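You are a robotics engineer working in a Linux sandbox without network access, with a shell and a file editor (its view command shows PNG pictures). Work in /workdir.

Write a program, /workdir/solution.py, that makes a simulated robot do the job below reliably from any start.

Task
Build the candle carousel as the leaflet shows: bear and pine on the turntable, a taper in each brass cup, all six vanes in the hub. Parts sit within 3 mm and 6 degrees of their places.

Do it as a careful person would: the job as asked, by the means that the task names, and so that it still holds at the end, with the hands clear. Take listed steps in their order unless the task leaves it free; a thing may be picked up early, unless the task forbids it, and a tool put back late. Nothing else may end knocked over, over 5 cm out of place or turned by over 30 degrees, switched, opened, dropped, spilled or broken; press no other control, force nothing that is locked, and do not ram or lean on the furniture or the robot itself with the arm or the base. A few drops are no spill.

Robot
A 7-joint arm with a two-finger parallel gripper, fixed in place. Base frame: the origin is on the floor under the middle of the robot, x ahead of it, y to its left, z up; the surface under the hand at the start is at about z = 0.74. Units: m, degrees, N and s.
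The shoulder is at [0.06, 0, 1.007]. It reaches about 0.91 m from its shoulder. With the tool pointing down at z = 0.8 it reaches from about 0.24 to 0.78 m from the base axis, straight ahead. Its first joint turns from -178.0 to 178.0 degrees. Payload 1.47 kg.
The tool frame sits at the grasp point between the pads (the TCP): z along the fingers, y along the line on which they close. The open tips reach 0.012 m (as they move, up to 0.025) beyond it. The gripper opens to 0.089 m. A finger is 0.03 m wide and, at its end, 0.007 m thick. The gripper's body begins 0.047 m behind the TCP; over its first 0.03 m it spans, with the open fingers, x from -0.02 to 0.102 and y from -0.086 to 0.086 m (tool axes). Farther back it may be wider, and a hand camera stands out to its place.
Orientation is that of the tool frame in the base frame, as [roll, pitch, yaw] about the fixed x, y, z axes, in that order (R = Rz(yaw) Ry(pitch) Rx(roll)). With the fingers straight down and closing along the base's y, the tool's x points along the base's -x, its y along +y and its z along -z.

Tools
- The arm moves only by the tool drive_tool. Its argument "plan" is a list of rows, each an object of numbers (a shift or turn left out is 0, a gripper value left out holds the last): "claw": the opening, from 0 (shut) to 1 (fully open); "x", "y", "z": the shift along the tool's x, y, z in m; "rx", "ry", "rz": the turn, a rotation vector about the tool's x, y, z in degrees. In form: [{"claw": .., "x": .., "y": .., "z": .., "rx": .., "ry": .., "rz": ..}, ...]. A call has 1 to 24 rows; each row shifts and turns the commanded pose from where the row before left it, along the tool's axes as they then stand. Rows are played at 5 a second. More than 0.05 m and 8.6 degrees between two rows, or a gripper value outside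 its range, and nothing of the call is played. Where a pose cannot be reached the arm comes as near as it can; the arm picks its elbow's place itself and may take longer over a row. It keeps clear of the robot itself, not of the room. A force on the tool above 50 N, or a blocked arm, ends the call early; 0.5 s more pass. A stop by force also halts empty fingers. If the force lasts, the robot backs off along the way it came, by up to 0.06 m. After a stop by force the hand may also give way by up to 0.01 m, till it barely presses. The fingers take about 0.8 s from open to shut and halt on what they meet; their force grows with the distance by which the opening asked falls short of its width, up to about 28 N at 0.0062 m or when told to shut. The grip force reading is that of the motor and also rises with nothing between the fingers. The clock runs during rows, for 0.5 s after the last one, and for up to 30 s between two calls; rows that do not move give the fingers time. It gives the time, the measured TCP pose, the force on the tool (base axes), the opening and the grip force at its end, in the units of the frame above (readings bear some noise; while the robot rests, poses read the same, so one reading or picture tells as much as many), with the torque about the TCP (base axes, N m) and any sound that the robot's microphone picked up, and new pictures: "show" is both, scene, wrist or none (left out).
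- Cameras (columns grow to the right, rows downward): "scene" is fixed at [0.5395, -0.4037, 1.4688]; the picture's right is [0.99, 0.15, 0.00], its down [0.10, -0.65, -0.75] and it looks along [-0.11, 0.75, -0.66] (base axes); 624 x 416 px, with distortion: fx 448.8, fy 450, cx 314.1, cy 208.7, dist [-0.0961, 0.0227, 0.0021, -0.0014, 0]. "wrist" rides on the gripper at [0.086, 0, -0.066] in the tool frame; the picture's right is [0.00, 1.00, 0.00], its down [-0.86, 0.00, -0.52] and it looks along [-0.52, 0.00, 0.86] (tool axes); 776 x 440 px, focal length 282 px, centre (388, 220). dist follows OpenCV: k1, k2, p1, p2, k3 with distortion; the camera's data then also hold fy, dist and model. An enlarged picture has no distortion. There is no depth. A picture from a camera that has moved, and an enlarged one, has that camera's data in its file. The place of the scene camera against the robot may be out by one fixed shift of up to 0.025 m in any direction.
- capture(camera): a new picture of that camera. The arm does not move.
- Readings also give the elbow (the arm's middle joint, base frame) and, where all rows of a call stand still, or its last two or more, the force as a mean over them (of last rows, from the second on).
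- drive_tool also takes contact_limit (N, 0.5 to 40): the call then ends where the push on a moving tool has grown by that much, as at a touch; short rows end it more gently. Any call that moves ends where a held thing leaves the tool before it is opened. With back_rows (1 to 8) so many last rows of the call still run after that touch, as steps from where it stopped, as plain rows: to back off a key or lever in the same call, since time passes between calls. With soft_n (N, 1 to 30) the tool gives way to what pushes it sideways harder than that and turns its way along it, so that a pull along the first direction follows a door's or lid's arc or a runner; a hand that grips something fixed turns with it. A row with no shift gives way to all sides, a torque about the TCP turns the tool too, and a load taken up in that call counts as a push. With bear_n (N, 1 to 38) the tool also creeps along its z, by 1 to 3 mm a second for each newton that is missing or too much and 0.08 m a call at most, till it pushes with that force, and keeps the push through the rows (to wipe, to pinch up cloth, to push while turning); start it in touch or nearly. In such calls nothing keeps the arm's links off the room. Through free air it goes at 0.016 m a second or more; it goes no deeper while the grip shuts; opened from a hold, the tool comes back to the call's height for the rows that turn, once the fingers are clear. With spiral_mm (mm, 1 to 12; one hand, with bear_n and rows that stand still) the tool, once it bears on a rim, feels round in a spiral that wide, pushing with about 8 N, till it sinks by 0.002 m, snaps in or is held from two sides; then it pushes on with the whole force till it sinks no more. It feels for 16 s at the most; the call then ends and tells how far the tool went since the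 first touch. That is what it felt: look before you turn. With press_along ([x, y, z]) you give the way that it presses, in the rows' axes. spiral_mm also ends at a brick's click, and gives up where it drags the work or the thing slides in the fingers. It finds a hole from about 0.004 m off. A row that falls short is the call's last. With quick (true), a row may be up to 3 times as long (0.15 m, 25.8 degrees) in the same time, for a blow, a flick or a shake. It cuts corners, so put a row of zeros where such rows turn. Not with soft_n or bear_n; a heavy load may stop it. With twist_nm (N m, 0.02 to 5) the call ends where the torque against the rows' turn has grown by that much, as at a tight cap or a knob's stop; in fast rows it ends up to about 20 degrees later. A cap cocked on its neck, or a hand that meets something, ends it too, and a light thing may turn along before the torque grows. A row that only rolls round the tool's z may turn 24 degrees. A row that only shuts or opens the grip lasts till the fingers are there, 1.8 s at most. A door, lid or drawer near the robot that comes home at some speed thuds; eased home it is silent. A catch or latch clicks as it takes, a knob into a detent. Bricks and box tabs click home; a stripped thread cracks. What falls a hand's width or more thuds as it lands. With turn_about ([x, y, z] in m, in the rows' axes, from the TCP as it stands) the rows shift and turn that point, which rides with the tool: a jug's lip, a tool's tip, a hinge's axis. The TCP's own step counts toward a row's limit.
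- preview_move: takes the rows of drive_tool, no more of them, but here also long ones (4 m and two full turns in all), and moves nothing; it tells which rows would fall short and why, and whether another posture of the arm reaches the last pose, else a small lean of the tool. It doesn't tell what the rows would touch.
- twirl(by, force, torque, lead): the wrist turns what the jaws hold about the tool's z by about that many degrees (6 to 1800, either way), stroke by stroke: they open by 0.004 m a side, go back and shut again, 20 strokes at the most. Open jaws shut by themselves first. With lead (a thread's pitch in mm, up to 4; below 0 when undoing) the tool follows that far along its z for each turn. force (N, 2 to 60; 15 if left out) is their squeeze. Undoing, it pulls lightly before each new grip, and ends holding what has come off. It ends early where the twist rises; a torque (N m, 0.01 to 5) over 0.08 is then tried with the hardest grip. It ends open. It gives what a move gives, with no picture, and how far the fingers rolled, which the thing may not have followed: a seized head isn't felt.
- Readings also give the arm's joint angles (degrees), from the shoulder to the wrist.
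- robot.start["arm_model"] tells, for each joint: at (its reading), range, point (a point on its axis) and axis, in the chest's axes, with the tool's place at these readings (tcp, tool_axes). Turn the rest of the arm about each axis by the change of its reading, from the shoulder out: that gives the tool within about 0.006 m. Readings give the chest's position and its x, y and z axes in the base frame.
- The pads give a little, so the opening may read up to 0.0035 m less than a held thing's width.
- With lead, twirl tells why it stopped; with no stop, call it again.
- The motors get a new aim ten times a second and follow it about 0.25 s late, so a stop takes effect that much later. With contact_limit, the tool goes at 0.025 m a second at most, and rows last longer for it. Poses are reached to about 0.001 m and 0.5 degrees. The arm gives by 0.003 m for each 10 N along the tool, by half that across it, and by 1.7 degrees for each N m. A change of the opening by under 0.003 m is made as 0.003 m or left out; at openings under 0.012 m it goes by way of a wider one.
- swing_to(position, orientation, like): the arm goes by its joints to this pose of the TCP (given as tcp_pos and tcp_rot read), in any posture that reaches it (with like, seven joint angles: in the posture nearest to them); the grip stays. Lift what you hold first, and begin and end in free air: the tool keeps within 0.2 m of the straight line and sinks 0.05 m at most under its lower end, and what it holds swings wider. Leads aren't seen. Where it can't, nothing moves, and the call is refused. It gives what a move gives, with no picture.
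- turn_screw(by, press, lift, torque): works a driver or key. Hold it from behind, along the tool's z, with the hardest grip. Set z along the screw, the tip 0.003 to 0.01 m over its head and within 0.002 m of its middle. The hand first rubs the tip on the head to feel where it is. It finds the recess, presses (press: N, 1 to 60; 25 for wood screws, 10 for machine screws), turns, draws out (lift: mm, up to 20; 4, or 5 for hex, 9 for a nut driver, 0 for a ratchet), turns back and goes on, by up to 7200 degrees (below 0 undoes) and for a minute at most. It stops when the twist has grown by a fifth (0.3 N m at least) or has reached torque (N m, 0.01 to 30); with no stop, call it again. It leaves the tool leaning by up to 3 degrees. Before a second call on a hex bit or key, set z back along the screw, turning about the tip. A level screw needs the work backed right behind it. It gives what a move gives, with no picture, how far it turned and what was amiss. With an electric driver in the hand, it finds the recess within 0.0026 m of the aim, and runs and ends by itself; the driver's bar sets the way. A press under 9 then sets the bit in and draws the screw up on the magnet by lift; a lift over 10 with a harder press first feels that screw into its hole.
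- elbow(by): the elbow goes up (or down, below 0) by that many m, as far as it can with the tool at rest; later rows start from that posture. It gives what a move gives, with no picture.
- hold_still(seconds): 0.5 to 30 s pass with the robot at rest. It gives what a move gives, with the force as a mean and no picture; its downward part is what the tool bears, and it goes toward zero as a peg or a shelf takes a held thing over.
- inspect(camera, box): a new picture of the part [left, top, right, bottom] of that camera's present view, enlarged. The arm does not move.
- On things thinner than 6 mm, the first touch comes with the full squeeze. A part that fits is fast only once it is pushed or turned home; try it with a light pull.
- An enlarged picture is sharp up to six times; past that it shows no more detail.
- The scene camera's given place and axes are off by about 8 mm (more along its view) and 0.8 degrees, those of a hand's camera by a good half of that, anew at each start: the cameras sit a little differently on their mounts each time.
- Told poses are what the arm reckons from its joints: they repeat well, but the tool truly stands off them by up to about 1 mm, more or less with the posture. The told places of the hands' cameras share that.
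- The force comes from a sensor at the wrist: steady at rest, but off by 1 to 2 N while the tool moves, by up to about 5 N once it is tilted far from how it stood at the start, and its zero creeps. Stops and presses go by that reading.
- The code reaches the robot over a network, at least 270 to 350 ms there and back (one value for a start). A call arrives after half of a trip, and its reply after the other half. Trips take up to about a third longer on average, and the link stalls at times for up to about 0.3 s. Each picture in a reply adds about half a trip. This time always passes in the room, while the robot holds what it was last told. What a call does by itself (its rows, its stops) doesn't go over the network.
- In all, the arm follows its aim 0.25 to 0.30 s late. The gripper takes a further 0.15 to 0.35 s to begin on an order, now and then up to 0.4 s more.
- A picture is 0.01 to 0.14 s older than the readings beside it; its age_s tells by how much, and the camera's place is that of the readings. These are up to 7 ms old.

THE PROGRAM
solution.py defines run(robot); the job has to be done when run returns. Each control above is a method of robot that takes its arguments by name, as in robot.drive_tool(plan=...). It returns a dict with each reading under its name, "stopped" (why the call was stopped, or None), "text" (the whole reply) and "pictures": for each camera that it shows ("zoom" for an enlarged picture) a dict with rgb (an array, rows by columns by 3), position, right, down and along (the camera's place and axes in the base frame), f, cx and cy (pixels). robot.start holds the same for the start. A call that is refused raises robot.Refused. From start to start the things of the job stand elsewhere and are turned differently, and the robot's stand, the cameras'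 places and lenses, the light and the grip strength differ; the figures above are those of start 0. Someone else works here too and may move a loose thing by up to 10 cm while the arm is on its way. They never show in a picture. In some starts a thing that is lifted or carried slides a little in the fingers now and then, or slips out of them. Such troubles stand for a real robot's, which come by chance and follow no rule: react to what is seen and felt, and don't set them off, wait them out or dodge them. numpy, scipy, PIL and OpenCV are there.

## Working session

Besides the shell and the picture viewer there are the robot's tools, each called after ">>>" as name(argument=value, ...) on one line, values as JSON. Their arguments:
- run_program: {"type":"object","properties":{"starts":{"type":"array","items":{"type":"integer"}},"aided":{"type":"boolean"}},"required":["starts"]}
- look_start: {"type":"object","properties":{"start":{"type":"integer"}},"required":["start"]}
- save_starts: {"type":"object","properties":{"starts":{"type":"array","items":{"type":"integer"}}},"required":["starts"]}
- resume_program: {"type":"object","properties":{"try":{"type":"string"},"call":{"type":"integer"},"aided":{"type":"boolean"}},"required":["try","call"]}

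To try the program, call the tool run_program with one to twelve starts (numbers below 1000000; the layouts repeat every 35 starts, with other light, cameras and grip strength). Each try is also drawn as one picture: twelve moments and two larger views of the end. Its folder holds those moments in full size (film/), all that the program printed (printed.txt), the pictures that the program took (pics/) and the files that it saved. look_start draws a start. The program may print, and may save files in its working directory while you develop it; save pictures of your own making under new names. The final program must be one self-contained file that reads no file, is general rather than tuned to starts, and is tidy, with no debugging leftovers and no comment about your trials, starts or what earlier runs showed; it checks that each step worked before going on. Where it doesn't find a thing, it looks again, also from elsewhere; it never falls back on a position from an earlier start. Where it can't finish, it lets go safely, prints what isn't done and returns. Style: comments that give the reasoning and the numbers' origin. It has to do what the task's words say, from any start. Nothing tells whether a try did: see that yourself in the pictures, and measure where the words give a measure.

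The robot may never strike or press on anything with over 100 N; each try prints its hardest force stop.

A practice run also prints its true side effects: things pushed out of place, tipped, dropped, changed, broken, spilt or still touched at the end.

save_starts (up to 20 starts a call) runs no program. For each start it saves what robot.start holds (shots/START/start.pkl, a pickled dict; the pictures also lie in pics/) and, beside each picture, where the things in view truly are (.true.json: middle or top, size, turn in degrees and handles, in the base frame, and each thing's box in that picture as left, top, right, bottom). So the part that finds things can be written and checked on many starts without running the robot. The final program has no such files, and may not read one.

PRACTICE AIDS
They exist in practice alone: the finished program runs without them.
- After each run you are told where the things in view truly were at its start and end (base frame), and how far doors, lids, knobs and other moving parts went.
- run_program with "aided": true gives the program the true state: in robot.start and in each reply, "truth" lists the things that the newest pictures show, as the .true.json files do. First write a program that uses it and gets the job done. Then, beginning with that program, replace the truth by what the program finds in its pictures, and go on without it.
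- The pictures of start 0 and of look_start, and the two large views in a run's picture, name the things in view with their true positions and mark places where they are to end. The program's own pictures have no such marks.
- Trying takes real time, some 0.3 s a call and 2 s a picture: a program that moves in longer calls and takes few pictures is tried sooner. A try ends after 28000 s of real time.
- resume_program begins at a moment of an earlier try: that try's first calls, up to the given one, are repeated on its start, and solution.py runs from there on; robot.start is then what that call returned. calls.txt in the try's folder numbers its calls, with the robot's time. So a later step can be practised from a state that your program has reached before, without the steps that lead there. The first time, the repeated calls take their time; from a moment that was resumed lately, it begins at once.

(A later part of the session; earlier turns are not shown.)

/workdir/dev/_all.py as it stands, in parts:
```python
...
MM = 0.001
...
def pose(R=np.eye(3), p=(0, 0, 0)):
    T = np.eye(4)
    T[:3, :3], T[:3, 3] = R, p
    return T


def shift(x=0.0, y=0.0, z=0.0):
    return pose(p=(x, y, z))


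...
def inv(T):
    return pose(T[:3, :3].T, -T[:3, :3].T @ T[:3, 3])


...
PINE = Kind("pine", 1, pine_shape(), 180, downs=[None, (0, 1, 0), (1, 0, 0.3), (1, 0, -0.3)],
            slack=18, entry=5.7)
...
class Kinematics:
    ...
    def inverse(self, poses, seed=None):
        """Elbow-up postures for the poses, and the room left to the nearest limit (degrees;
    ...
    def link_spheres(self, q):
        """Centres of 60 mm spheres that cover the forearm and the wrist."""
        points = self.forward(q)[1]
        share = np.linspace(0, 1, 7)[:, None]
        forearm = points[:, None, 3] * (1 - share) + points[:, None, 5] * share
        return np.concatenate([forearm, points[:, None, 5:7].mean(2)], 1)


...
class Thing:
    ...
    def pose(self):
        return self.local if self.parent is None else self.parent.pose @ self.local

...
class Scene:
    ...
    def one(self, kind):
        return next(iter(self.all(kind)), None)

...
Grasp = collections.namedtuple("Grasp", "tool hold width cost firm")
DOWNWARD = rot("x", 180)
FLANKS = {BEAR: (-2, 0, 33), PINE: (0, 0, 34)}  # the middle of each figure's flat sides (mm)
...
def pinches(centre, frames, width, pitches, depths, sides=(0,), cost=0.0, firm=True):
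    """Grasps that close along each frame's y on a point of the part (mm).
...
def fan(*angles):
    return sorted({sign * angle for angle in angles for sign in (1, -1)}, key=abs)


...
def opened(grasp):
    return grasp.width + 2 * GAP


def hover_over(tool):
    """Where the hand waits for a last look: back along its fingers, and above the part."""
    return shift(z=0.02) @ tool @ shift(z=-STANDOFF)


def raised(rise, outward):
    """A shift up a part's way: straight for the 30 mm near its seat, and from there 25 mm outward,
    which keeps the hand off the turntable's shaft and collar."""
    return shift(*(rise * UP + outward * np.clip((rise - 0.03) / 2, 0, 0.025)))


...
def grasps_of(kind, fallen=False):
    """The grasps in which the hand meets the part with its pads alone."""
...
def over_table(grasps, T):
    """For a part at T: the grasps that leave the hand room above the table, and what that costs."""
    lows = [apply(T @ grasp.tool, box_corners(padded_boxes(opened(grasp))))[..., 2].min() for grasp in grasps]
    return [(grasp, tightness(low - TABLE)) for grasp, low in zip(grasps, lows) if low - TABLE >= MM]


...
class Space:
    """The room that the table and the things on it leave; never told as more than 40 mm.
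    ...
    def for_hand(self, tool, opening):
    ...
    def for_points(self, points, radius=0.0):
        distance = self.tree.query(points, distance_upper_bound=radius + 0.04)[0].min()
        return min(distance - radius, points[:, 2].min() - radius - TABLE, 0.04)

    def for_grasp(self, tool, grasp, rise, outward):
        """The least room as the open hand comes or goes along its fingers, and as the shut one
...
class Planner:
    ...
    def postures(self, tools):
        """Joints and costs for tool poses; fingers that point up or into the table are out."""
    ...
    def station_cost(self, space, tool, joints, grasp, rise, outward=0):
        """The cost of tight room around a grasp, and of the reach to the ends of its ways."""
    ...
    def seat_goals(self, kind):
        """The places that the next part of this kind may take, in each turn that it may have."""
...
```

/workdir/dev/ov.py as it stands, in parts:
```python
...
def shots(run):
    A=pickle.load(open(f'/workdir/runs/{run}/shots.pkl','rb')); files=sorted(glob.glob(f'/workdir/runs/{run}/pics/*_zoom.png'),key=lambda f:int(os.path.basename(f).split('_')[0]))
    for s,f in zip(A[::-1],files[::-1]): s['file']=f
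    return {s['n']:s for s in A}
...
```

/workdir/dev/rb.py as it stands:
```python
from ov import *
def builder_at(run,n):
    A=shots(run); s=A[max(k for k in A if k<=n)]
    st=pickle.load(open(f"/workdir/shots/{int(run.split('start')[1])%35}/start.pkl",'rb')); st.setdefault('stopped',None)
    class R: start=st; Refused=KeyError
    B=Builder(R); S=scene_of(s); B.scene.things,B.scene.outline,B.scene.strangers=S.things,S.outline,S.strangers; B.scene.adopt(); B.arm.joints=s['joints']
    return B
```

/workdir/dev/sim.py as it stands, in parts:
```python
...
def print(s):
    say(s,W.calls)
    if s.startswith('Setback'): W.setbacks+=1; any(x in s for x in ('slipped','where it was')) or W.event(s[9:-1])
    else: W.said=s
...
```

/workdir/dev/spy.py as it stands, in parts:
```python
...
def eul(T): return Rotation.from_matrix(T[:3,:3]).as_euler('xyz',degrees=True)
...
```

```bash
cd /workdir && grep -h -B3 "^  approach" runs/02[78]_*/log.txt | grep -E "plan (pine|bear)" | awk '{printf "%s %s %d\n",$2,$4,($11+0)}' | sort | awk '{k=$1" pitch"int(($3<0?-$3:$3)/5+.5)*5; n[k]++; c[k]=c[k]" "$2} END{for(k in n) print k,n[k],c[k]}'; dev/py - <<'EOF'
from rb import *
B=builder_at('028_start333',155); S=B.scene; P=B.planner; part=S.one(PINE); sp=Space(S,part)
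goals=P.seat_goals(PINE)
for g in grasps_of(PINE):
    if not g.firm: continue
    low=over_table([g],part.pose)
    take=sp.for_grasp(part.pose@g.tool,g,.04,0)
    out=[]
    for go in goals:
        T=go.pose@g.hold; q,c=P.postures(T[None]); out.append('%.1f/%.1f'%(sp.for_grasp(T,g,go.rise,go.outward)*1e3,c[0]))
    print((g.tool[:3,3]*1e3).round(1),eul(g.tool),'cost %.1f take %.1f'%(g.cost,take*1e3),out)
EOF
sed -n 1,75p src/40_arm.py
```

```text
bear pitch30 5  1.0 1.2 1.2 1.8 2.0
bear pitch40 19  0.1 0.1 0.1 0.3 0.5 0.5 0.7 0.8 1.1 1.1 1.2 1.2 1.2 1.3 1.3 1.4 1.4 1.6 2.2
pine pitch40 17  0.1 0.1 0.1 0.1 0.1 0.1 0.1 0.1 0.1 0.1 0.1 0.1 0.1 0.2 0.2 0.2 0.3
pine pitch50 1  1.4
pine pitch60 2  0.9 1.2
pine pitch35 4  0.2 0.2 0.3 0.4
[ 0.   0.  53.8] [180.   0.   0.] cost 0.7 take 28.8 ['-19.2/0.0', '-19.2/inf']
[ 7.   0.  53.8] [180.   0.   0.] cost 2.2 take 28.8 ['-19.2/0.0', '-19.2/inf']
[-7.   0.  53.8] [180.   0.   0.] cost 0.7 take 28.8 ['-19.2/0.0', '-19.2/inf']
[-5.1  0.  53.1] [180. -15.   0.] cost 2.1 take 25.1 ['-11.4/0.9', '-11.4/inf']
[ 1.6  0.  54.9] [180. -15.   0.] cost 3.9 take 26.9 ['-16.7/0.7', '-16.6/inf']
[-11.9   0.   51.3] [180. -15.   0.] cost 1.9 take 23.3 ['-6.8/1.1', '-6.8/inf']
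[ 5.1  0.  53.1] [180.  15.   0.] cost 0.4 take 25.1 ['-11.4/0.0', '-11.4/inf']
[11.9  0.  51.3] [180.  15.   0.] cost 0.7 take 23.3 ['-6.8/0.0', '-6.8/inf']
[-1.6  0.  54.9] [180.  15.   0.] cost 0.7 take 26.9 ['-16.6/0.0', '-16.7/inf']
[ 7.4  0.  46.8] [180.  30.   0.] cost 0.0 take 17.7 ['-4.9/0.1', '-4.9/inf']
[13.4  0.  43.3] [180.  30.   0.] cost 0.3 take 14.2 ['-1.2/0.1', '-1.2/inf']
[ 1.3  0.  50.3] [180.  30.   0.] cost 0.3 take 21.2 ['-7.9/0.1', '-7.9/inf']
[ 9.9  0.  51.1] [180.  30.   0.] cost 0.4 take 22.0 ['-3.0/0.1', '-2.4/inf']
[15.9  0.  47.6] [180.  30.   0.] cost 0.7 take 18.5 ['1.2/0.1', '1.3/inf']
[ 3.8  0.  54.6] [180.  30.   0.] cost 0.7 take 25.5 ['-6.8/0.1', '-6.8/inf']
[-7.4  0.  46.8] [180. -30.   0.] cost 4.0 take 17.7 ['-4.9/inf', '-4.9/inf']
[-1.3  0.  50.3] [180. -30.   0.] cost 4.3 take 21.2 ['-7.9/inf', '-7.9/inf']
[-13.4   0.   43.3] [180. -30.   0.] cost 3.3 take 14.2 ['-1.2/inf', '-1.2/inf']
[-9.9  0.  51.1] [180. -30.   0.] cost 4.2 take 22.0 ['-2.4/inf', '-3.0/inf']
[-3.8  0.  54.6] [180. -30.   0.] cost 4.4 take 25.5 ['-6.8/inf', '-6.8/inf']
[-15.9   0.   47.6] [180. -30.   0.] cost 2.9 take 18.5 ['1.3/inf', '1.2/inf']
[-9.5  0.  45.3] [180. -40.   0.] cost 4.0 take 16.5 ['-0.3/0.3', '-0.3/inf']
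[-4.1  0.  49.8] [180. -40.   0.] cost 4.3 take 21.0 ['-3.5/0.4', '-3.9/inf']
[-14.9   0.   40.8] [180. -40.   0.] cost 4.3 take 12.0 ['4.0/0.2', '4.0/inf']
[-12.7   0.   49.1] [180. -40.   0.] cost 4.4 take 20.4 ['2.2/0.3', '2.4/inf']
[-7.3  0.  53.6] [180. -40.   0.] cost 4.7 take 24.9 ['-1.5/0.5', '-1.6/inf']
[-18.1   0.   44.6] [180. -40.   0.] cost 3.2 take 15.9 ['6.1/0.2', '6.1/inf']
[ 9.5  0.  45.3] [180.  40.   0.] cost 0.0 take 5.7 ['-0.3/0.1', '-0.3/inf']
[14.9  0.  40.8] [180.  40.   0.] cost 0.3 take 1.2 ['4.0/0.1', '4.0/inf']
[ 4.1  0.  49.8] [180.  40.   0.] cost 0.3 take 10.2 ['-3.9/0.1', '-3.5/inf']
[12.7  0.  49.1] [180.  40.   0.] cost 0.4 take 9.5 ['2.4/0.1', '2.2/inf']
[18.1  0.  44.6] [180.  40.   0.] cost 0.7 take 5.0 ['6.3/0.3', '6.3/inf']
[ 7.3  0.  53.6] [180.  40.   0.] cost 0.7 take 14.0 ['-1.6/0.1', '-1.5/inf']
[11.3  0.  43.5] [180.  50.   0.] cost 0.0 take -16.9 ['3.7/inf', '3.7/inf']
[15.8  0.  38.1] [180.  50.   0.] cost 0.3 take -22.3 ['4.9/inf', '4.9/inf']
[ 6.8  0.  48.9] [180.  50.   0.] cost 0.3 take -11.6 ['1.0/inf', '1.0/inf']
[15.1  0.  46.7] [180.  50.   0.] cost 0.4 take -13.7 ['6.2/inf', '6.2/inf']
[19.6  0.  41.3] [180.  50.   0.] cost 0.7 take -19.1 ['8.1/inf', '8.1/inf']
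[10.6  0.  52.1] [180.  50.   0.] cost 0.7 take -8.4 ['3.2/inf', '3.2/inf']
[-11.3   0.   43.5] [180. -50.   0.] cost 4.0 take 15.9 ['3.7/0.3', '3.7/inf']
[-6.8  0.  48.9] [180. -50.   0.] cost 4.3 take 21.3 ['1.0/0.2', '1.0/inf']
[-15.8   0.   38.1] [180. -50.   0.] cost 4.3 take 10.6 ['4.9/0.3', '4.9/inf']
[-15.1   0.   46.7] [180. -50.   0.] cost 4.4 take 19.2 ['6.2/0.3', '6.2/inf']
[-10.6   0.   52.1] [180. -50.   0.] cost 4.7 take 24.5 ['3.2/0.3', '3.2/inf']
[-19.6   0.   41.3] [180. -50.   0.] cost 4.7 take 13.8 ['8.0/0.4', '8.0/inf']
[12.8  0.  41.4] [180.  60.  -0.] cost 0.0 take -38.0 ['-6.4/inf', '-6.3/inf']
[ 9.3  0.  47.4] [180.  60.  -0.] cost 0.3 take -32.0 ['-6.4/inf', '-6.3/inf']
[17.1  0.  43.9] [180.  60.  -0.] cost 0.4 take -35.5 ['-2.6/inf', '-1.4/inf']
[20.6  0.  37.8] [180.  60.  -0.] cost 0.7 take -41.6 ['-8.0/inf', '-7.5/inf']
[13.6  0.  49.9] [180.  60.  -0.] cost 0.7 take -29.5 ['-2.6/inf', '-0.9/inf']
[-12.8   0.   41.4] [180. -60.   0.] cost 4.0 take 15.9 ['6.8/0.4', '0.4/inf']
[-9.3  0.  47.4] [180. -60.   0.] cost 4.3 take 22.0 ['4.1/0.3', '-0.5/inf']
[-17.1   0.   43.9] [180. -60.   0.] cost 4.4 take 18.4 ['8.5/0.4', '-0.0/inf']
[-13.6   0.   49.9] [180. -60.   0.] cost 4.7 take 24.5 ['7.6/0.4', '-3.3/inf']
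[-20.6   0.   37.8] [180. -60.   0.] cost 4.7 take 12.3 ['6.6/0.6', '-10.4/inf']
[ 0.   0.  53.8] [-180.    0. -180.] cost 0.4 take 28.8 ['-19.2/inf', '-19.2/0.0']
[-7.   0.  53.8] [-180.    0. -180.] cost 1.9 take 28.8 ['-19.2/inf', '-19.2/0.0']
[ 7.   0.  53.8] [-180.    0. -180.] cost 0.7 take 28.8 ['-19.2/inf', '-19.2/0.0']
[ 5.1  0.  53.1] [-180.  -15. -180.] cost 1.9 take 25.1 ['-11.4/inf', '-11.4/0.9']
[-1.6  0.  54.9] [-180.  -15. -180.] cost 3.7 take 26.9 ['-16.6/inf', '-16.7/0.7']
[11.9  0.  51.3] [-180.  -15. -180.] cost 2.2 take 23.3 ['-6.8/inf', '-6.8/1.1']
[-5.1  0.  53.1] [-180.   15. -180.] cost 0.4 take 25.1 ['-11.4/inf', '-11.4/0.0']
[-11.9   0.   51.3] [-180.   15. -180.] cost 0.7 take 23.3 ['-6.8/inf', '-6.8/0.0']
[ 1.6  0.  54.9] [-180.   15. -180.] cost 0.7 take 26.9 ['-16.7/inf', '-16.6/0.0']
[-7.4  0.  46.8] [-180.   30. -180.] cost 0.0 take 17.7 ['-4.9/inf', '-4.9/0.1']
[-13.4  -0.   43.3] [-180.   30. -180.] cost 0.3 take 14.2 ['-1.2/inf', '-1.2/0.1']
[-1.3  0.  50.3] [-180.   30. -180.] cost 0.3 take 21.2 ['-7.9/inf', '-7.9/0.1']
[-9.9  0.  51.1] [-180.   30. -180.] cost 0.4 take 22.0 ['-2.4/inf', '-3.0/0.1']
[-15.9  -0.   47.6] [-180.   30. -180.] cost 0.7 take 18.5 ['1.3/inf', '1.2/0.1']
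[-3.8  0.  54.6] [-180.   30. -180.] cost 0.7 take 25.5 ['-6.8/inf', '-6.8/0.1']
[ 7.4  0.  46.8] [-180.  -30. -180.] cost 4.0 take 17.7 ['-4.9/inf', '-4.9/inf']
[ 1.3  0.  50.3] [-180.  -30. -180.] cost 4.3 take 21.2 ['-7.9/inf', '-7.9/inf']
[13.4  0.  43.3] [-180.  -30. -180.] cost 3.3 take 14.2 ['-1.2/inf', '-1.2/inf']
[ 9.9  0.  51.1] [-180.  -30. -180.] cost 4.4 take 22.0 ['-3.0/inf', '-2.4/inf']
[ 3.8  0.  54.6] [-180.  -30. -180.] cost 4.7 take 25.5 ['-6.8/inf', '-6.8/inf']
[15.9  0.  47.6] [-180.  -30. -180.] cost 3.7 take 18.5 ['1.2/inf', '1.3/inf']
[ 9.5  0.  45.3] [-180.  -40. -180.] cost 4.0 take 16.5 ['-0.3/inf', '-0.3/0.3']
[ 4.1  0.  49.8] [-180.  -40. -180.] cost 4.3 take 21.0 ['-3.9/inf', '-3.5/0.4']
[14.9  0.  40.8] [-180.  -40. -180.] cost 4.3 take 12.0 ['4.0/inf', '4.0/0.2']
[12.7  0.  49.1] [-180.  -40. -180.] cost 4.4 take 20.4 ['2.4/inf', '2.2/0.3']
[ 7.3  0.  53.6] [-180.  -40. -180.] cost 4.7 take 24.9 ['-1.6/inf', '-1.5/0.5']
[18.1  0.  44.6] [-180.  -40. -180.] cost 4.4 take 15.9 ['6.1/inf', '6.1/0.2']
[-9.5  0.  45.3] [-180.   40. -180.] cost 0.0 take 5.7 ['-0.3/inf', '-0.3/0.1']
[-14.9  -0.   40.8] [-180.   40. -180.] cost 0.3 take 1.2 ['4.0/inf', '4.0/0.1']
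[-4.1  0.  49.8] [-180.   40. -180.] cost 0.3 take 10.2 ['-3.5/inf', '-3.9/0.1']
[-12.7   0.   49.1] [-180.   40. -180.] cost 0.4 take 9.5 ['2.2/inf', '2.4/0.1']
[-18.1  -0.   44.6] [-180.   40. -180.] cost 0.7 take 5.0 ['6.3/inf', '6.3/0.3']
[-7.3  0.  53.6] [-180.   40. -180.] cost 0.7 take 14.0 ['-1.5/inf', '-1.6/0.1']
[-11.3  -0.   43.5] [-180.   50. -180.] cost 0.0 take -16.9 ['3.7/inf', '3.7/inf']
[-15.8  -0.   38.1] [-180.   50. -180.] cost 0.3 take -22.3 ['4.9/inf', '4.9/inf']
[-6.8  0.  48.9] [-180.   50. -180.] cost 0.3 take -11.6 ['1.0/inf', '1.0/inf']
[-15.1  -0.   46.7] [-180.   50. -180.] cost 0.4 take -13.7 ['6.2/inf', '6.2/inf']
[-19.6  -0.   41.3] [-180.   50. -180.] cost 0.7 take -19.1 ['8.1/inf', '8.1/inf']
[-10.6   0.   52.1] [-180.   50. -180.] cost 0.7 take -8.4 ['3.2/inf', '3.2/inf']
[11.3  0.  43.5] [-180.  -50. -180.] cost 4.0 take 15.9 ['3.7/inf', '3.7/0.3']
[ 6.8  0.  48.9] [-180.  -50. -180.] cost 4.3 take 21.3 ['1.0/inf', '1.0/0.2']
[15.8  0.  38.1] [-180.  -50. -180.] cost 4.3 take 10.6 ['4.9/inf', '4.9/0.3']
[15.1  0.  46.7] [-180.  -50. -180.] cost 4.4 take 19.2 ['6.2/inf', '6.2/0.3']
[10.6  0.  52.1] [-180.  -50. -180.] cost 4.7 take 24.5 ['3.2/inf', '3.2/0.3']
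[19.6  0.  41.3] [-180.  -50. -180.] cost 4.7 take 13.8 ['8.0/inf', '8.0/0.4']
[-12.8  -0.   41.4] [-180.   60. -180.] cost 0.0 take -38.0 ['-6.3/inf', '-6.4/inf']
[-9.3  0.  47.4] [-180.   60. -180.] cost 0.3 take -32.0 ['-6.3/inf', '-6.4/inf']
[-17.1  -0.   43.9] [-180.   60. -180.] cost 0.4 take -35.5 ['-1.4/inf', '-2.6/inf']
[-20.6  -0.   37.8] [-180.   60. -180.] cost 0.7 take -41.6 ['-7.5/inf', '-8.0/inf']
[-13.6   0.   49.9] [-180.   60. -180.] cost 0.7 take -29.5 ['-0.9/inf', '-2.6/inf']
[12.8  0.  41.4] [-180.  -60. -180.] cost 4.0 take 15.9 ['0.4/inf', '6.8/0.4']
[ 9.3  0.  47.4] [-180.  -60. -180.] cost 4.3 take 22.0 ['-0.5/inf', '4.1/0.3']
[17.1  0.  43.9] [-180.  -60. -180.] cost 4.4 take 18.4 ['-0.0/inf', '8.5/0.4']
[13.6  0.  49.9] [-180.  -60. -180.] cost 4.7 take 24.5 ['-3.3/inf', '7.6/0.4']
[20.6  0.  37.8] [-180.  -60. -180.] cost 4.7 take 12.3 ['-10.4/inf', '6.6/0.6']


# ---------------------------------------------------------------------------
# The hand and the arm
# ---------------------------------------------------------------------------

FULL_OPENING = 0.089
# The hand camera in the tool frame, as given with the robot (it looks 31 degrees inward).
MOUNT = shift(0.0865, 0, -0.0663) @ rot("y", -31.1) @ rot("z", 90)
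# The mast of the robot's stand, from the shoulder; the arm's links stop 0.11 m short of it.
MAST, MAST_GAP = np.array([-0.16, 0.14]), 0.11


def fingertip(opening):
    """How far the tips stand beyond the TCP: 12 mm when open, swinging on 55 mm links."""
    return 0.012 + np.sqrt(0.055 ** 2 - (opening / 2 - 0.009) ** 2) - 0.042


def hand_boxes(opening):
    """Boxes (low corner, high corner) round the half of the hand with y >= 0."""
    y, z = opening / 2 / MM, fingertip(opening) / MM
    return MM * np.array([
        [(-15, y, z - 40), (15, y + 7, z)],                     # pad
        [(-9, y, z - 52), (9, y + 13, z - 8)],                  # plate behind it
        [(-14, y, z - 52), (14, y + 20, z - 35)],               # its hinge
        [(-16, 0, -47), (16, y + 32, z - 46)],                  # links, widening upward
        [(-16, 0, -105), (16, min(y + 53, 87), z - 54)],
        [(-20, 0, -80), (20, 52, -47)],                         # housing
        [(-28, 0, -152), (28, 52, -77)],
        [(-50, 0, -125), (0, 20, -83)],                         # connector
        [(75, 0, -94), (114, 14, -55)],                         # camera
        [(0, 0, -160), (100, 20, -85)],                         # its bracket
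        [(-46, 0, -290), (46, 46, -150)]])                      # wrist


def box_clearance(boxes, points):
    """Distance from the boxes, mirrored in y, to each point (tool frame); below 0 within."""
    folded = np.c_[points[:, 0], np.abs(points[:, 1]), points[:, 2]][:, None]
    low = np.where(boxes[:, 0] == 0, -1, boxes[:, 0]) * (0, 1, 0) + boxes[:, 0] * (1, 0, 1)
    outside = np.maximum(low - folded, folded - boxes[:, 1])
    return (np.sqrt((np.maximum(outside, 0) ** 2).sum(2)) + np.minimum(outside.max(2), 0)).min(1)


def box_corners(boxes):
    """Eight corners of each box and of its mirror image."""
    pick = np.array(list(itertools.product((0, 1), repeat=3)))
    corners = boxes[:, pick, np.arange(3)]
    return np.r_[corners, corners * (1, -1, 1)]


def pointing_down(yaw, tilt=0.0):
    """Tool axes with x towards `yaw` and the fingers tilted from straight down towards it."""
    return rot("z", yaw) @ rot("x", 180) @ rot("y", tilt)


class Kinematics:
    """The arm's chain from robot.start, for many postures at once (radians)."""

    def __init__(self, start):
        model, chest = start["arm_model"], np.array(start["chest position"])
        self.zero, self.limits = np.radians(model["at"]), np.radians(model["range"])
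        self.points, self.axes = model["point"] + chest, unit(np.array(model["axis"]))
        self.tool = pose(Rotation.from_matrix(np.transpose(model["tool_axes"])).as_matrix(),
                         model["tcp"] + chest)
        self.shoulder = self.points[1]
        # Narrower than the joints allow: the elbow stays over the stand and upright; the arm is
        # straight with joint 4 near 22 and folded at 170; a forearm rolled far is near a flip; a
        # wrist bent farther brings the camera against the forearm.
        self.limits[1:6] = np.radians([(-48, 110), (-55, 55), (27, 168), (-88, 88), (-80, 140)])

    def forward(self, q):
        """Tool poses, and a point on and the direction of each joint's axis."""
        R, t = np.tile(np.eye(3), (len(q), 1, 1)), np.zeros((len(q), 3))
        points, axes = np.zeros((2, len(q), 7, 3))
        for j in range(7):
```

```bash
cd /workdir && dev/py - <<'EOF'
from rb import *
for run,n in (('028_start333',155),('028_start331',168)):
    B=builder_at(run,n); S=B.scene; P=B.planner; part=S.one(PINE); sp=Space(S,part)
    goals=P.seat_goals(PINE); print(run,[ (g.rise) for g in goals])
    G=list(pinches(FLANKS[PINE],[DOWNWARD],8,fan(30,33,35,37,40,50),(10,5),(7,-7,10,-10)))
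    for g in G:
        for go in goals:
            T=go.pose@g.hold; q,c=P.postures(T[None]); r=sp.for_grasp(T,g,go.rise,go.outward)
            if c[0]<np.inf and r>MM:
                ends=[hover_over(T)]+[raised(min(go.rise,up),go.outward)@T for up in (.07,.11,.15)]
                qq,rr=P.chain.inverse(ends,q[0])
                print((g.tool[:3,3]*1e3).round(1),eul(g.tool)[1].round(),'room %.1f post %.1f station %.1f links %.0f'%(r*1e3,c[0],P.station_cost(sp,T,q[0],g,go.rise,go.outward),sp.for_points(P.chain.link_spheres(q)[0],.06)*1e3),rr.round(),np.degrees(q[0]).round())
    A=shots(run)
    for k,s in A.items():
        if s['load'] and s['load'][0]=='pine' and k<360:
            g=Grasp(inv(s['load'][1]),inv(s['load'][1]),s['opening'],0,True)
            print(k,max(min(sp.for_hand(go.pose@g.tool@shift(z=-b),opened(g)) for b in (0,.012,.027,.045)) for go in goals).round(4)*1e3,end='; ')
    print()
EOF
```

```text
028_start333 [np.float64(0.17003723279518976), np.float64(0.17003723279518976)]
[16.   0.  41.8] 30.0 room 1.1 post 0.1 station 3.9 links 40 [25. 37. 31. 23.] [47. 49.  0. 69.  1. 92.  1.]
[15.9  0.  47.6] 30.0 room 1.2 post 0.1 station 3.8 links 40 [25. 36. 30. 22.] [47. 48.  0. 69.  1. 93.  1.]
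[18.5  0.  46.1] 30.0 room 3.5 post 0.1 station 1.0 links 40 [23. 35. 29. 20.] [47. 49.  0. 68.  1. 93.  1.]
[-16.4   0.   40.9] -33.0 room 2.8 post 1.9 station inf links 40 [-11. -14.  -6.   3.] [ 51.  14.  -1. 147.   7. -14.  -4.]
[-19.2   0.   45.1] -33.0 room 5.4 post 2.2 station inf links 40 [-11. -14.  -5.   4.] [ 51.  13.  -2. 148.   8. -13.  -4.]
[16.4  0.  40.9] 33.0 room 2.8 post 0.1 station 1.9 links 40 [13. 30. 23. 13.] [47. 53.  0. 63.  1. 97.  1.]
[16.6  0.  46.8] 33.0 room 3.2 post 0.1 station 1.7 links 40 [11. 29. 22. 10.] [47. 52.  0. 63.  1. 98.  1.]
[19.2  0.  45.1] 33.0 room 5.4 post 0.1 station 0.7 links 40 [ 8. 28. 20.  7.] [47. 53.  0. 61.  1. 98.  1.]
[-14.2   0.   42.1] -35.0 room 1.9 post 1.3 station inf links 40 [-99. -12.  -8.   1.] [ 50.  14.  -1. 148.   6. -17.  -3.]
[-16.7   0.   40.4] -35.0 room 3.8 post 1.2 station inf links 40 [-99. -12.  -9.   0.] [ 50.  15.  -1. 148.   6. -18.  -3.]
[-17.1   0.   46.2] -35.0 room 4.3 post 1.5 station inf links 40 [-99. -13.  -7.   2.] [ 51.  13.  -1. 148.   7. -17.  -3.]
[-19.5   0.   44.5] -35.0 room 6.3 post 1.4 station inf links 40 [-99. -13.  -7.   2.] [ 50.  13.  -1. 149.   7. -17.  -3.]
[14.2  0.  42.1] 35.0 room 1.8 post 0.1 station inf links 40 [-4. 26. 19.  3.] [ 47.  55.   0.  60.   1. 101.   1.]
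[16.7  0.  40.4] 35.0 room 3.8 post 0.1 station inf links 40 [-99.  25.  17.  -4.] [ 47.  56.   0.  58.   1. 101.   1.]
[17.1  0.  46.2] 35.0 room 4.3 post 0.1 station inf links 40 [-99.  23.  15. -99.] [ 47.  56.   0.  58.   1. 102.   1.]
[19.5  0.  44.5] 35.0 room 6.3 post 0.1 station inf links 40 [-99.  22.  13. -99.] [ 47.  56.   0.  56.   1. 102.   1.]
[-14.5   0.   41.6] -37.0 room 3.0 post 0.7 station inf links 40 [ -3. -99. -10.  -2.] [ 50.  15.  -1. 149.   5. -21.  -2.]
[-16.9   0.   39.8] -37.0 room 4.5 post 0.6 station inf links 40 [ -3. -99. -10.  -2.] [ 50.  16.  -0. 149.   5. -22.  -2.]
[-17.5   0.   45.6] -37.0 room 5.1 post 0.9 station inf links 40 [ -4. -99.  -9.  -0.] [ 50.  14.  -1. 149.   6. -21.  -2.]
[-19.9   0.   43.8] -37.0 room 6.3 post 0.8 station inf links 40 [ -4. -99.  -9.  -0.] [ 50.  14.  -0. 150.   5. -21.  -2.]
[14.5  0.  41.6] 37.0 room 2.9 post 0.1 station inf links 40 [-99.  20.  10. -99.] [ 47.  58.   0.  55.   1. 105.   1.]
[16.9  0.  39.8] 37.0 room 4.5 post 0.1 station inf links 40 [-99.  18.   7. -99.] [ 47.  59.   0.  53.   1. 105.   1.]
[17.5  0.  45.6] 37.0 room 5.1 post 0.1 station inf links 40 [-99.  17.   3. -99.] [ 47.  59.   0.  52.   1. 106.   1.]
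[19.9  0.  43.8] 37.0 room 7.0 post 0.1 station inf links 40 [-99.  14.  -4. -99.] [ 47.  60.   0.  51.   1. 106.   1.]
[-14.9   0.   40.8] -40.0 room 4.0 post 0.2 station inf links 40 [  3.  -1. -11.  -4.] [ 50.  17.  -0. 150.   4. -27.  -1.]
[-17.2   0.   38.9] -40.0 room 4.4 post 0.2 station inf links 40 [  4.  -0. -10.  -4.] [ 50.  17.  -0. 150.   4. -28.  -1.]
[-18.1   0.   44.6] -40.0 room 6.1 post 0.2 station inf links 40 [  2.  -2. -10.  -3.] [ 50.  16.  -0. 151.   5. -27.  -2.]
[-20.4   0.   42.7] -40.0 room 6.0 post 0.2 station inf links 40 [ 3. -1. -9. -3.] [ 50.  16.  -0. 151.   5. -27.  -1.]
[14.9  0.  40.8] 40.0 room 4.0 post 0.1 station inf links 40 [-99.   6. -99. -99.] [ 47.  64.   0.  45.   1. 111.   1.]
[17.2  0.  38.9] 40.0 room 4.4 post 0.2 station inf links 40 [-99.   1. -99. -99.] [ 47.  65.   0.  43.   1. 112.   1.]
[18.1  0.  44.6] 40.0 room 6.3 post 0.3 station inf links 40 [-99. -99. -99. -99.] [ 47.  65.   0.  41.   1. 113.   1.]
[20.4  0.  42.7] 40.0 room 8.2 post 0.6 station inf links 40 [-99. -99. -99. -99.] [ 47.  67.   0.  39.   1. 114.   1.]
[-6.8  0.  48.9] -50.0 room 1.0 post 0.2 station 8.1 links 40 [ 8. 15.  8.  1.] [ 49.  23.  -0. 151.   3. -44.  -0.]
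[-15.8   0.   38.1] -50.0 room 4.9 post 0.3 station 1.3 links 40 [ 7. 13. 10.  4.] [ 49.  25.  -0. 152.   3. -47.  -0.]
[-17.7   0.   35.8] -50.0 room 2.6 post 0.3 station 3.0 links 40 [ 7. 13. 11.  4.] [ 49.  25.  -0. 152.   3. -47.  -0.]
[-10.6   0.   52.1] -50.0 room 3.2 post 0.3 station 5.3 links 40 [ 7. 14.  7.  1.] [ 49.  22.  -0. 152.   3. -44.  -0.]
[-19.6   0.   41.3] -50.0 room 8.0 post 0.4 station 1.1 links 40 [ 6. 13. 10.  3.] [ 49.  24.  -0. 153.   3. -47.  -0.]
[-8.7  0.  54.4] -50.0 room 2.2 post 0.3 station 6.4 links 40 [ 8. 15.  7.  1.] [ 49.  22.  -0. 152.   3. -43.  -1.]
[-21.6   0.   39. ] -50.0 room 5.8 post 0.4 station 1.1 links 40 [ 6. 12. 10.  4.] [ 49.  24.  -0. 153.   3. -47.  -0.]
141 6.1000000000000005; 163 1.0; 185 1.5; 209 1.1; 233 1.1; 259 1.3; 281 1.4; 307 1.1; 333 1.4; 359 1.2; 
028_start331 [np.float64(0.16997770756720673), np.float64(0.16997770756720673)]
[16.   0.  41.8] 30.0 room 1.2 post 0.1 station 3.9 links 40 [24. 35. 30. 21.] [40. 49.  0. 69.  2. 92.  4.]
[15.9  0.  47.6] 30.0 room 1.3 post 0.1 station 3.7 links 40 [24. 35. 29. 19.] [40. 49.  0. 68.  2. 93.  4.]
[18.5  0.  46.1] 30.0 room 3.5 post 0.1 station 1.0 links 40 [22. 34. 27. 18.] [40. 50.  0. 67.  2. 93.  4.]
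[-16.4   0.   40.9] -33.0 room 2.8 post 1.9 station inf links 40 [-99. -11.  -5.   4.] [ 55.  15.  -6. 145.  28. -13. -15.]
[-16.6   0.   46.8] -33.0 room 3.2 post 2.2 station inf links 40 [-14. -11.  -3.   5.] [ 58.  14.  -8. 145.  31. -12. -17.]
[-19.2   0.   45.1] -33.0 room 5.4 post 2.2 station inf links 40 [-14. -11.  -4.   5.] [ 57.  14.  -7. 146.  30. -13. -16.]
[16.4  0.  40.9] 33.0 room 2.8 post 0.1 station 2.2 links 40 [11. 28. 21.  9.] [40. 53.  0. 62.  3. 97.  4.]
[16.4  0.  40.9] 33.0 room 2.8 post 1.9 station inf links 40 [-99. -50. -36. -29.] [ 55.  15.  -6. 145.  28. -13. 165.]
[16.6  0.  46.8] 33.0 room 3.3 post 0.1 station 2.0 links 40 [ 9. 27. 20.  5.] [40. 53.  0. 62.  3. 98.  4.]
[16.6  0.  46.8] 33.0 room 3.2 post 2.2 station inf links 40 [-50. -47. -35. -29.] [ 58.  14.  -8. 145.  30. -12. 163.]
[19.2  0.  45.1] 33.0 room 5.4 post 0.1 station 4.1 links 40 [ 6. 26. 18. -1.] [40. 54.  0. 61.  3. 99.  4.]
[19.2  0.  45.1] 33.0 room 5.4 post 2.2 station inf links 40 [-52. -48. -36. -29.] [ 57.  14.  -7. 146.  30. -13. 164.]
[-14.2   0.   42.1] -35.0 room 1.9 post 1.3 station inf links 40 [-99. -16.  -7.   1.] [ 52.  15.  -3. 146.  25. -17. -12.]
[-16.7   0.   40.4] -35.0 room 3.8 post 1.2 station inf links 40 [-99. -17.  -7.   1.] [ 52.  15.  -3. 147.  24. -17. -11.]
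[-17.1   0.   46.2] -35.0 room 4.4 post 1.5 station inf links 40 [-99. -22.  -6.   2.] [ 53.  14.  -4. 147.  26. -16. -13.]
[-19.5   0.   44.5] -35.0 room 6.2 post 1.4 station inf links 40 [-99. -23.  -6.   2.] [ 53.  14.  -3. 147.  26. -17. -13.]
[14.2  0.  42.1] 35.0 room 1.9 post 0.1 station inf links 40 [-99.  24.  16. -99.] [ 40.  55.   0.  59.   3. 101.   4.]
[14.2  0.  42.1] 35.0 room 1.9 post 1.4 station inf links 40 [-99. -16. -42. -32.] [ 52.  15.  -3. 146.  25. -17. 168.]
[16.7  0.  40.4] 35.0 room 3.8 post 0.1 station inf links 40 [-99.  23.  14. -99.] [ 40.  56.   0.  58.   3. 101.   4.]
[16.7  0.  40.4] 35.0 room 3.8 post 1.5 station inf links 40 [-99. -17. -43. -33.] [ 52.  15.  -3. 147.  24. -17. 169.]
[17.1  0.  46.2] 35.0 room 4.4 post 0.1 station inf links 40 [-99.  22.  12. -99.] [ 40.  56.   0.  57.   3. 102.   4.]
[17.1  0.  46.2] 35.0 room 4.4 post 1.5 station inf links 40 [-99. -22. -41. -32.] [ 53.  14.  -4. 147.  26. -16. 167.]
[19.5  0.  44.5] 35.0 room 6.2 post 0.1 station inf links 40 [-99.  20.   9. -99.] [ 40.  57.   0.  56.   3. 103.   5.]
[19.5  0.  44.5] 35.0 room 6.2 post 1.4 station inf links 40 [-99. -99. -41. -32.] [ 53.  14.  -3. 147.  26. -17. 167.]
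[-14.5   0.   41.6] -37.0 room 3.0 post 0.7 station inf links 40 [ -1. -32.  -9.  -1.] [ 51.  16.  -2. 147.  21. -21.  -9.]
[-16.9   0.   39.8] -37.0 room 4.5 post 0.7 station inf links 40 [ -1. -30.  -9.  -1.] [ 50.  16.  -2. 148.  21. -21.  -8.]
[-17.5   0.   45.6] -37.0 room 5.0 post 0.9 station inf links 40 [-99. -36.  -8.   0.] [ 51.  15.  -2. 148.  22. -20. -10.]
[-19.9   0.   43.8] -37.0 room 6.3 post 0.8 station inf links 40 [ -1. -34.  -8.   0.] [ 51.  15.  -2. 148.  22. -21.  -9.]
[14.5  0.  41.6] 37.0 room 3.0 post 0.1 station inf links 40 [-99.  18.   6. -99.] [ 40.  58.   0.  54.   3. 105.   5.]
[14.5  0.  41.6] 37.0 room 3.0 post 2.1 station inf links 40 [ -1. -32. -50. -36.] [ 51.  16.  -2. 147.  21. -21. 171.]
[16.9  0.  39.8] 37.0 room 4.5 post 0.1 station inf links 40 [-99.  16.   1. -99.] [ 40.  59.   0.  52.   3. 105.   5.]
[16.9  0.  39.8] 37.0 room 4.5 post 2.2 station inf links 40 [ -1. -30. -51. -37.] [ 50.  16.  -2. 148.  21. -21. 172.]
[17.5  0.  45.6] 37.0 room 5.0 post 0.1 station inf links 40 [-99.  14. -99. -99.] [ 40.  59.   0.  51.   3. 106.   5.]
[17.5  0.  45.6] 37.0 room 5.0 post 1.9 station inf links 40 [-99. -36. -48. -35.] [ 51.  15.  -2. 148.  22. -20. 170.]
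[19.9  0.  43.8] 37.0 room 7.1 post 0.1 station inf links 40 [-99.  12. -99. -99.] [ 40.  60.   0.  50.   3. 107.   5.]
[19.9  0.  43.8] 37.0 room 7.1 post 2.0 station inf links 40 [ -1. -34. -49. -36.] [ 51.  15.  -2. 148.  22. -21. 171.]
[-14.9   0.   40.8] -40.0 room 3.8 post 0.2 station inf links 40 [  4.   2. -12.  -4.] [ 49.  18.  -1. 149.  18. -27.  -6.]
[-17.2   0.   38.9] -40.0 room 4.4 post 0.2 station inf links 40 [  4.   2. -40.  -4.] [ 49.  18.  -1. 149.  17. -27.  -5.]
[-18.1   0.   44.6] -40.0 room 6.1 post 0.3 station inf links 40 [  3.   1. -11.  -3.] [ 50.  16.  -1. 150.  18. -26.  -6.]
[-20.4   0.   42.7] -40.0 room 6.0 post 0.2 station inf links 40 [  4.   2. -11.  -3.] [ 50.  17.  -1. 150.  18. -27.  -6.]
[14.9  0.  40.8] 40.0 room 3.8 post 0.2 station inf links 40 [-99.  -1. -99. -99.] [ 40.  64.   0.  44.   3. 112.   5.]
[17.2  0.  38.9] 40.0 room 4.4 post 0.3 station inf links 40 [-99. -99. -99. -99.] [ 40.  66.   0.  42.   3. 113.   5.]
[18.1  0.  44.6] 40.0 room 6.2 post 0.5 station inf links 40 [-99. -99. -99. -99.] [ 40.  66.   0.  40.   3. 114.   5.]
[20.4  0.  42.7] 40.0 room 8.3 post 0.8 station inf links 40 [-99. -99. -99. -99.] [ 40.  68.   0.  37.   3. 115.   5.]
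[-6.8  0.  48.9] -50.0 room 1.0 post 0.2 station 5.2 links 40 [10. 17.  9.  5.] [ 48.  23.  -1. 150.  13. -43.  -2.]
[-15.8   0.   38.1] -50.0 room 4.9 post 0.3 station 1.1 links 40 [ 8. 16. 12.  6.] [ 48.  25.  -1. 151.  13. -46.  -1.]
[-17.7   0.   35.8] -50.0 room 2.6 post 0.3 station 2.8 links 40 [ 8. 15. 12.  7.] [ 48.  26.  -0. 151.  13. -47.  -1.]
[-10.6   0.   52.1] -50.0 room 3.2 post 0.3 station 2.5 links 40 [ 9. 16.  9.  5.] [ 48.  22.  -1. 151.  14. -43.  -2.]
[-19.6   0.   41.3] -50.0 room 8.0 post 0.3 station 0.9 links 40 [ 7. 15. 11.  6.] [ 49.  24.  -1. 152.  13. -46.  -1.]
[-8.7  0.  54.4] -50.0 room 2.2 post 0.3 station 6.4 links 40 [ 9. 16.  9.  2.] [ 48.  22.  -1. 151.  14. -43.  -2.]
[-21.6   0.   39. ] -50.0 room 5.8 post 0.3 station 0.9 links 40 [ 7. 15. 12.  7.] [ 49.  25.  -0. 152.  13. -47.  -1.]
154 1.3; 178 1.1; 200 1.2; 222 1.7; 244 1.4; 266 1.1; 289 1.1; 312 6.4; 317 6.4; 321 6.4; 325 6.4; 329 6.4; 331 6.4; 333 6.4; 335 6.4; 
```

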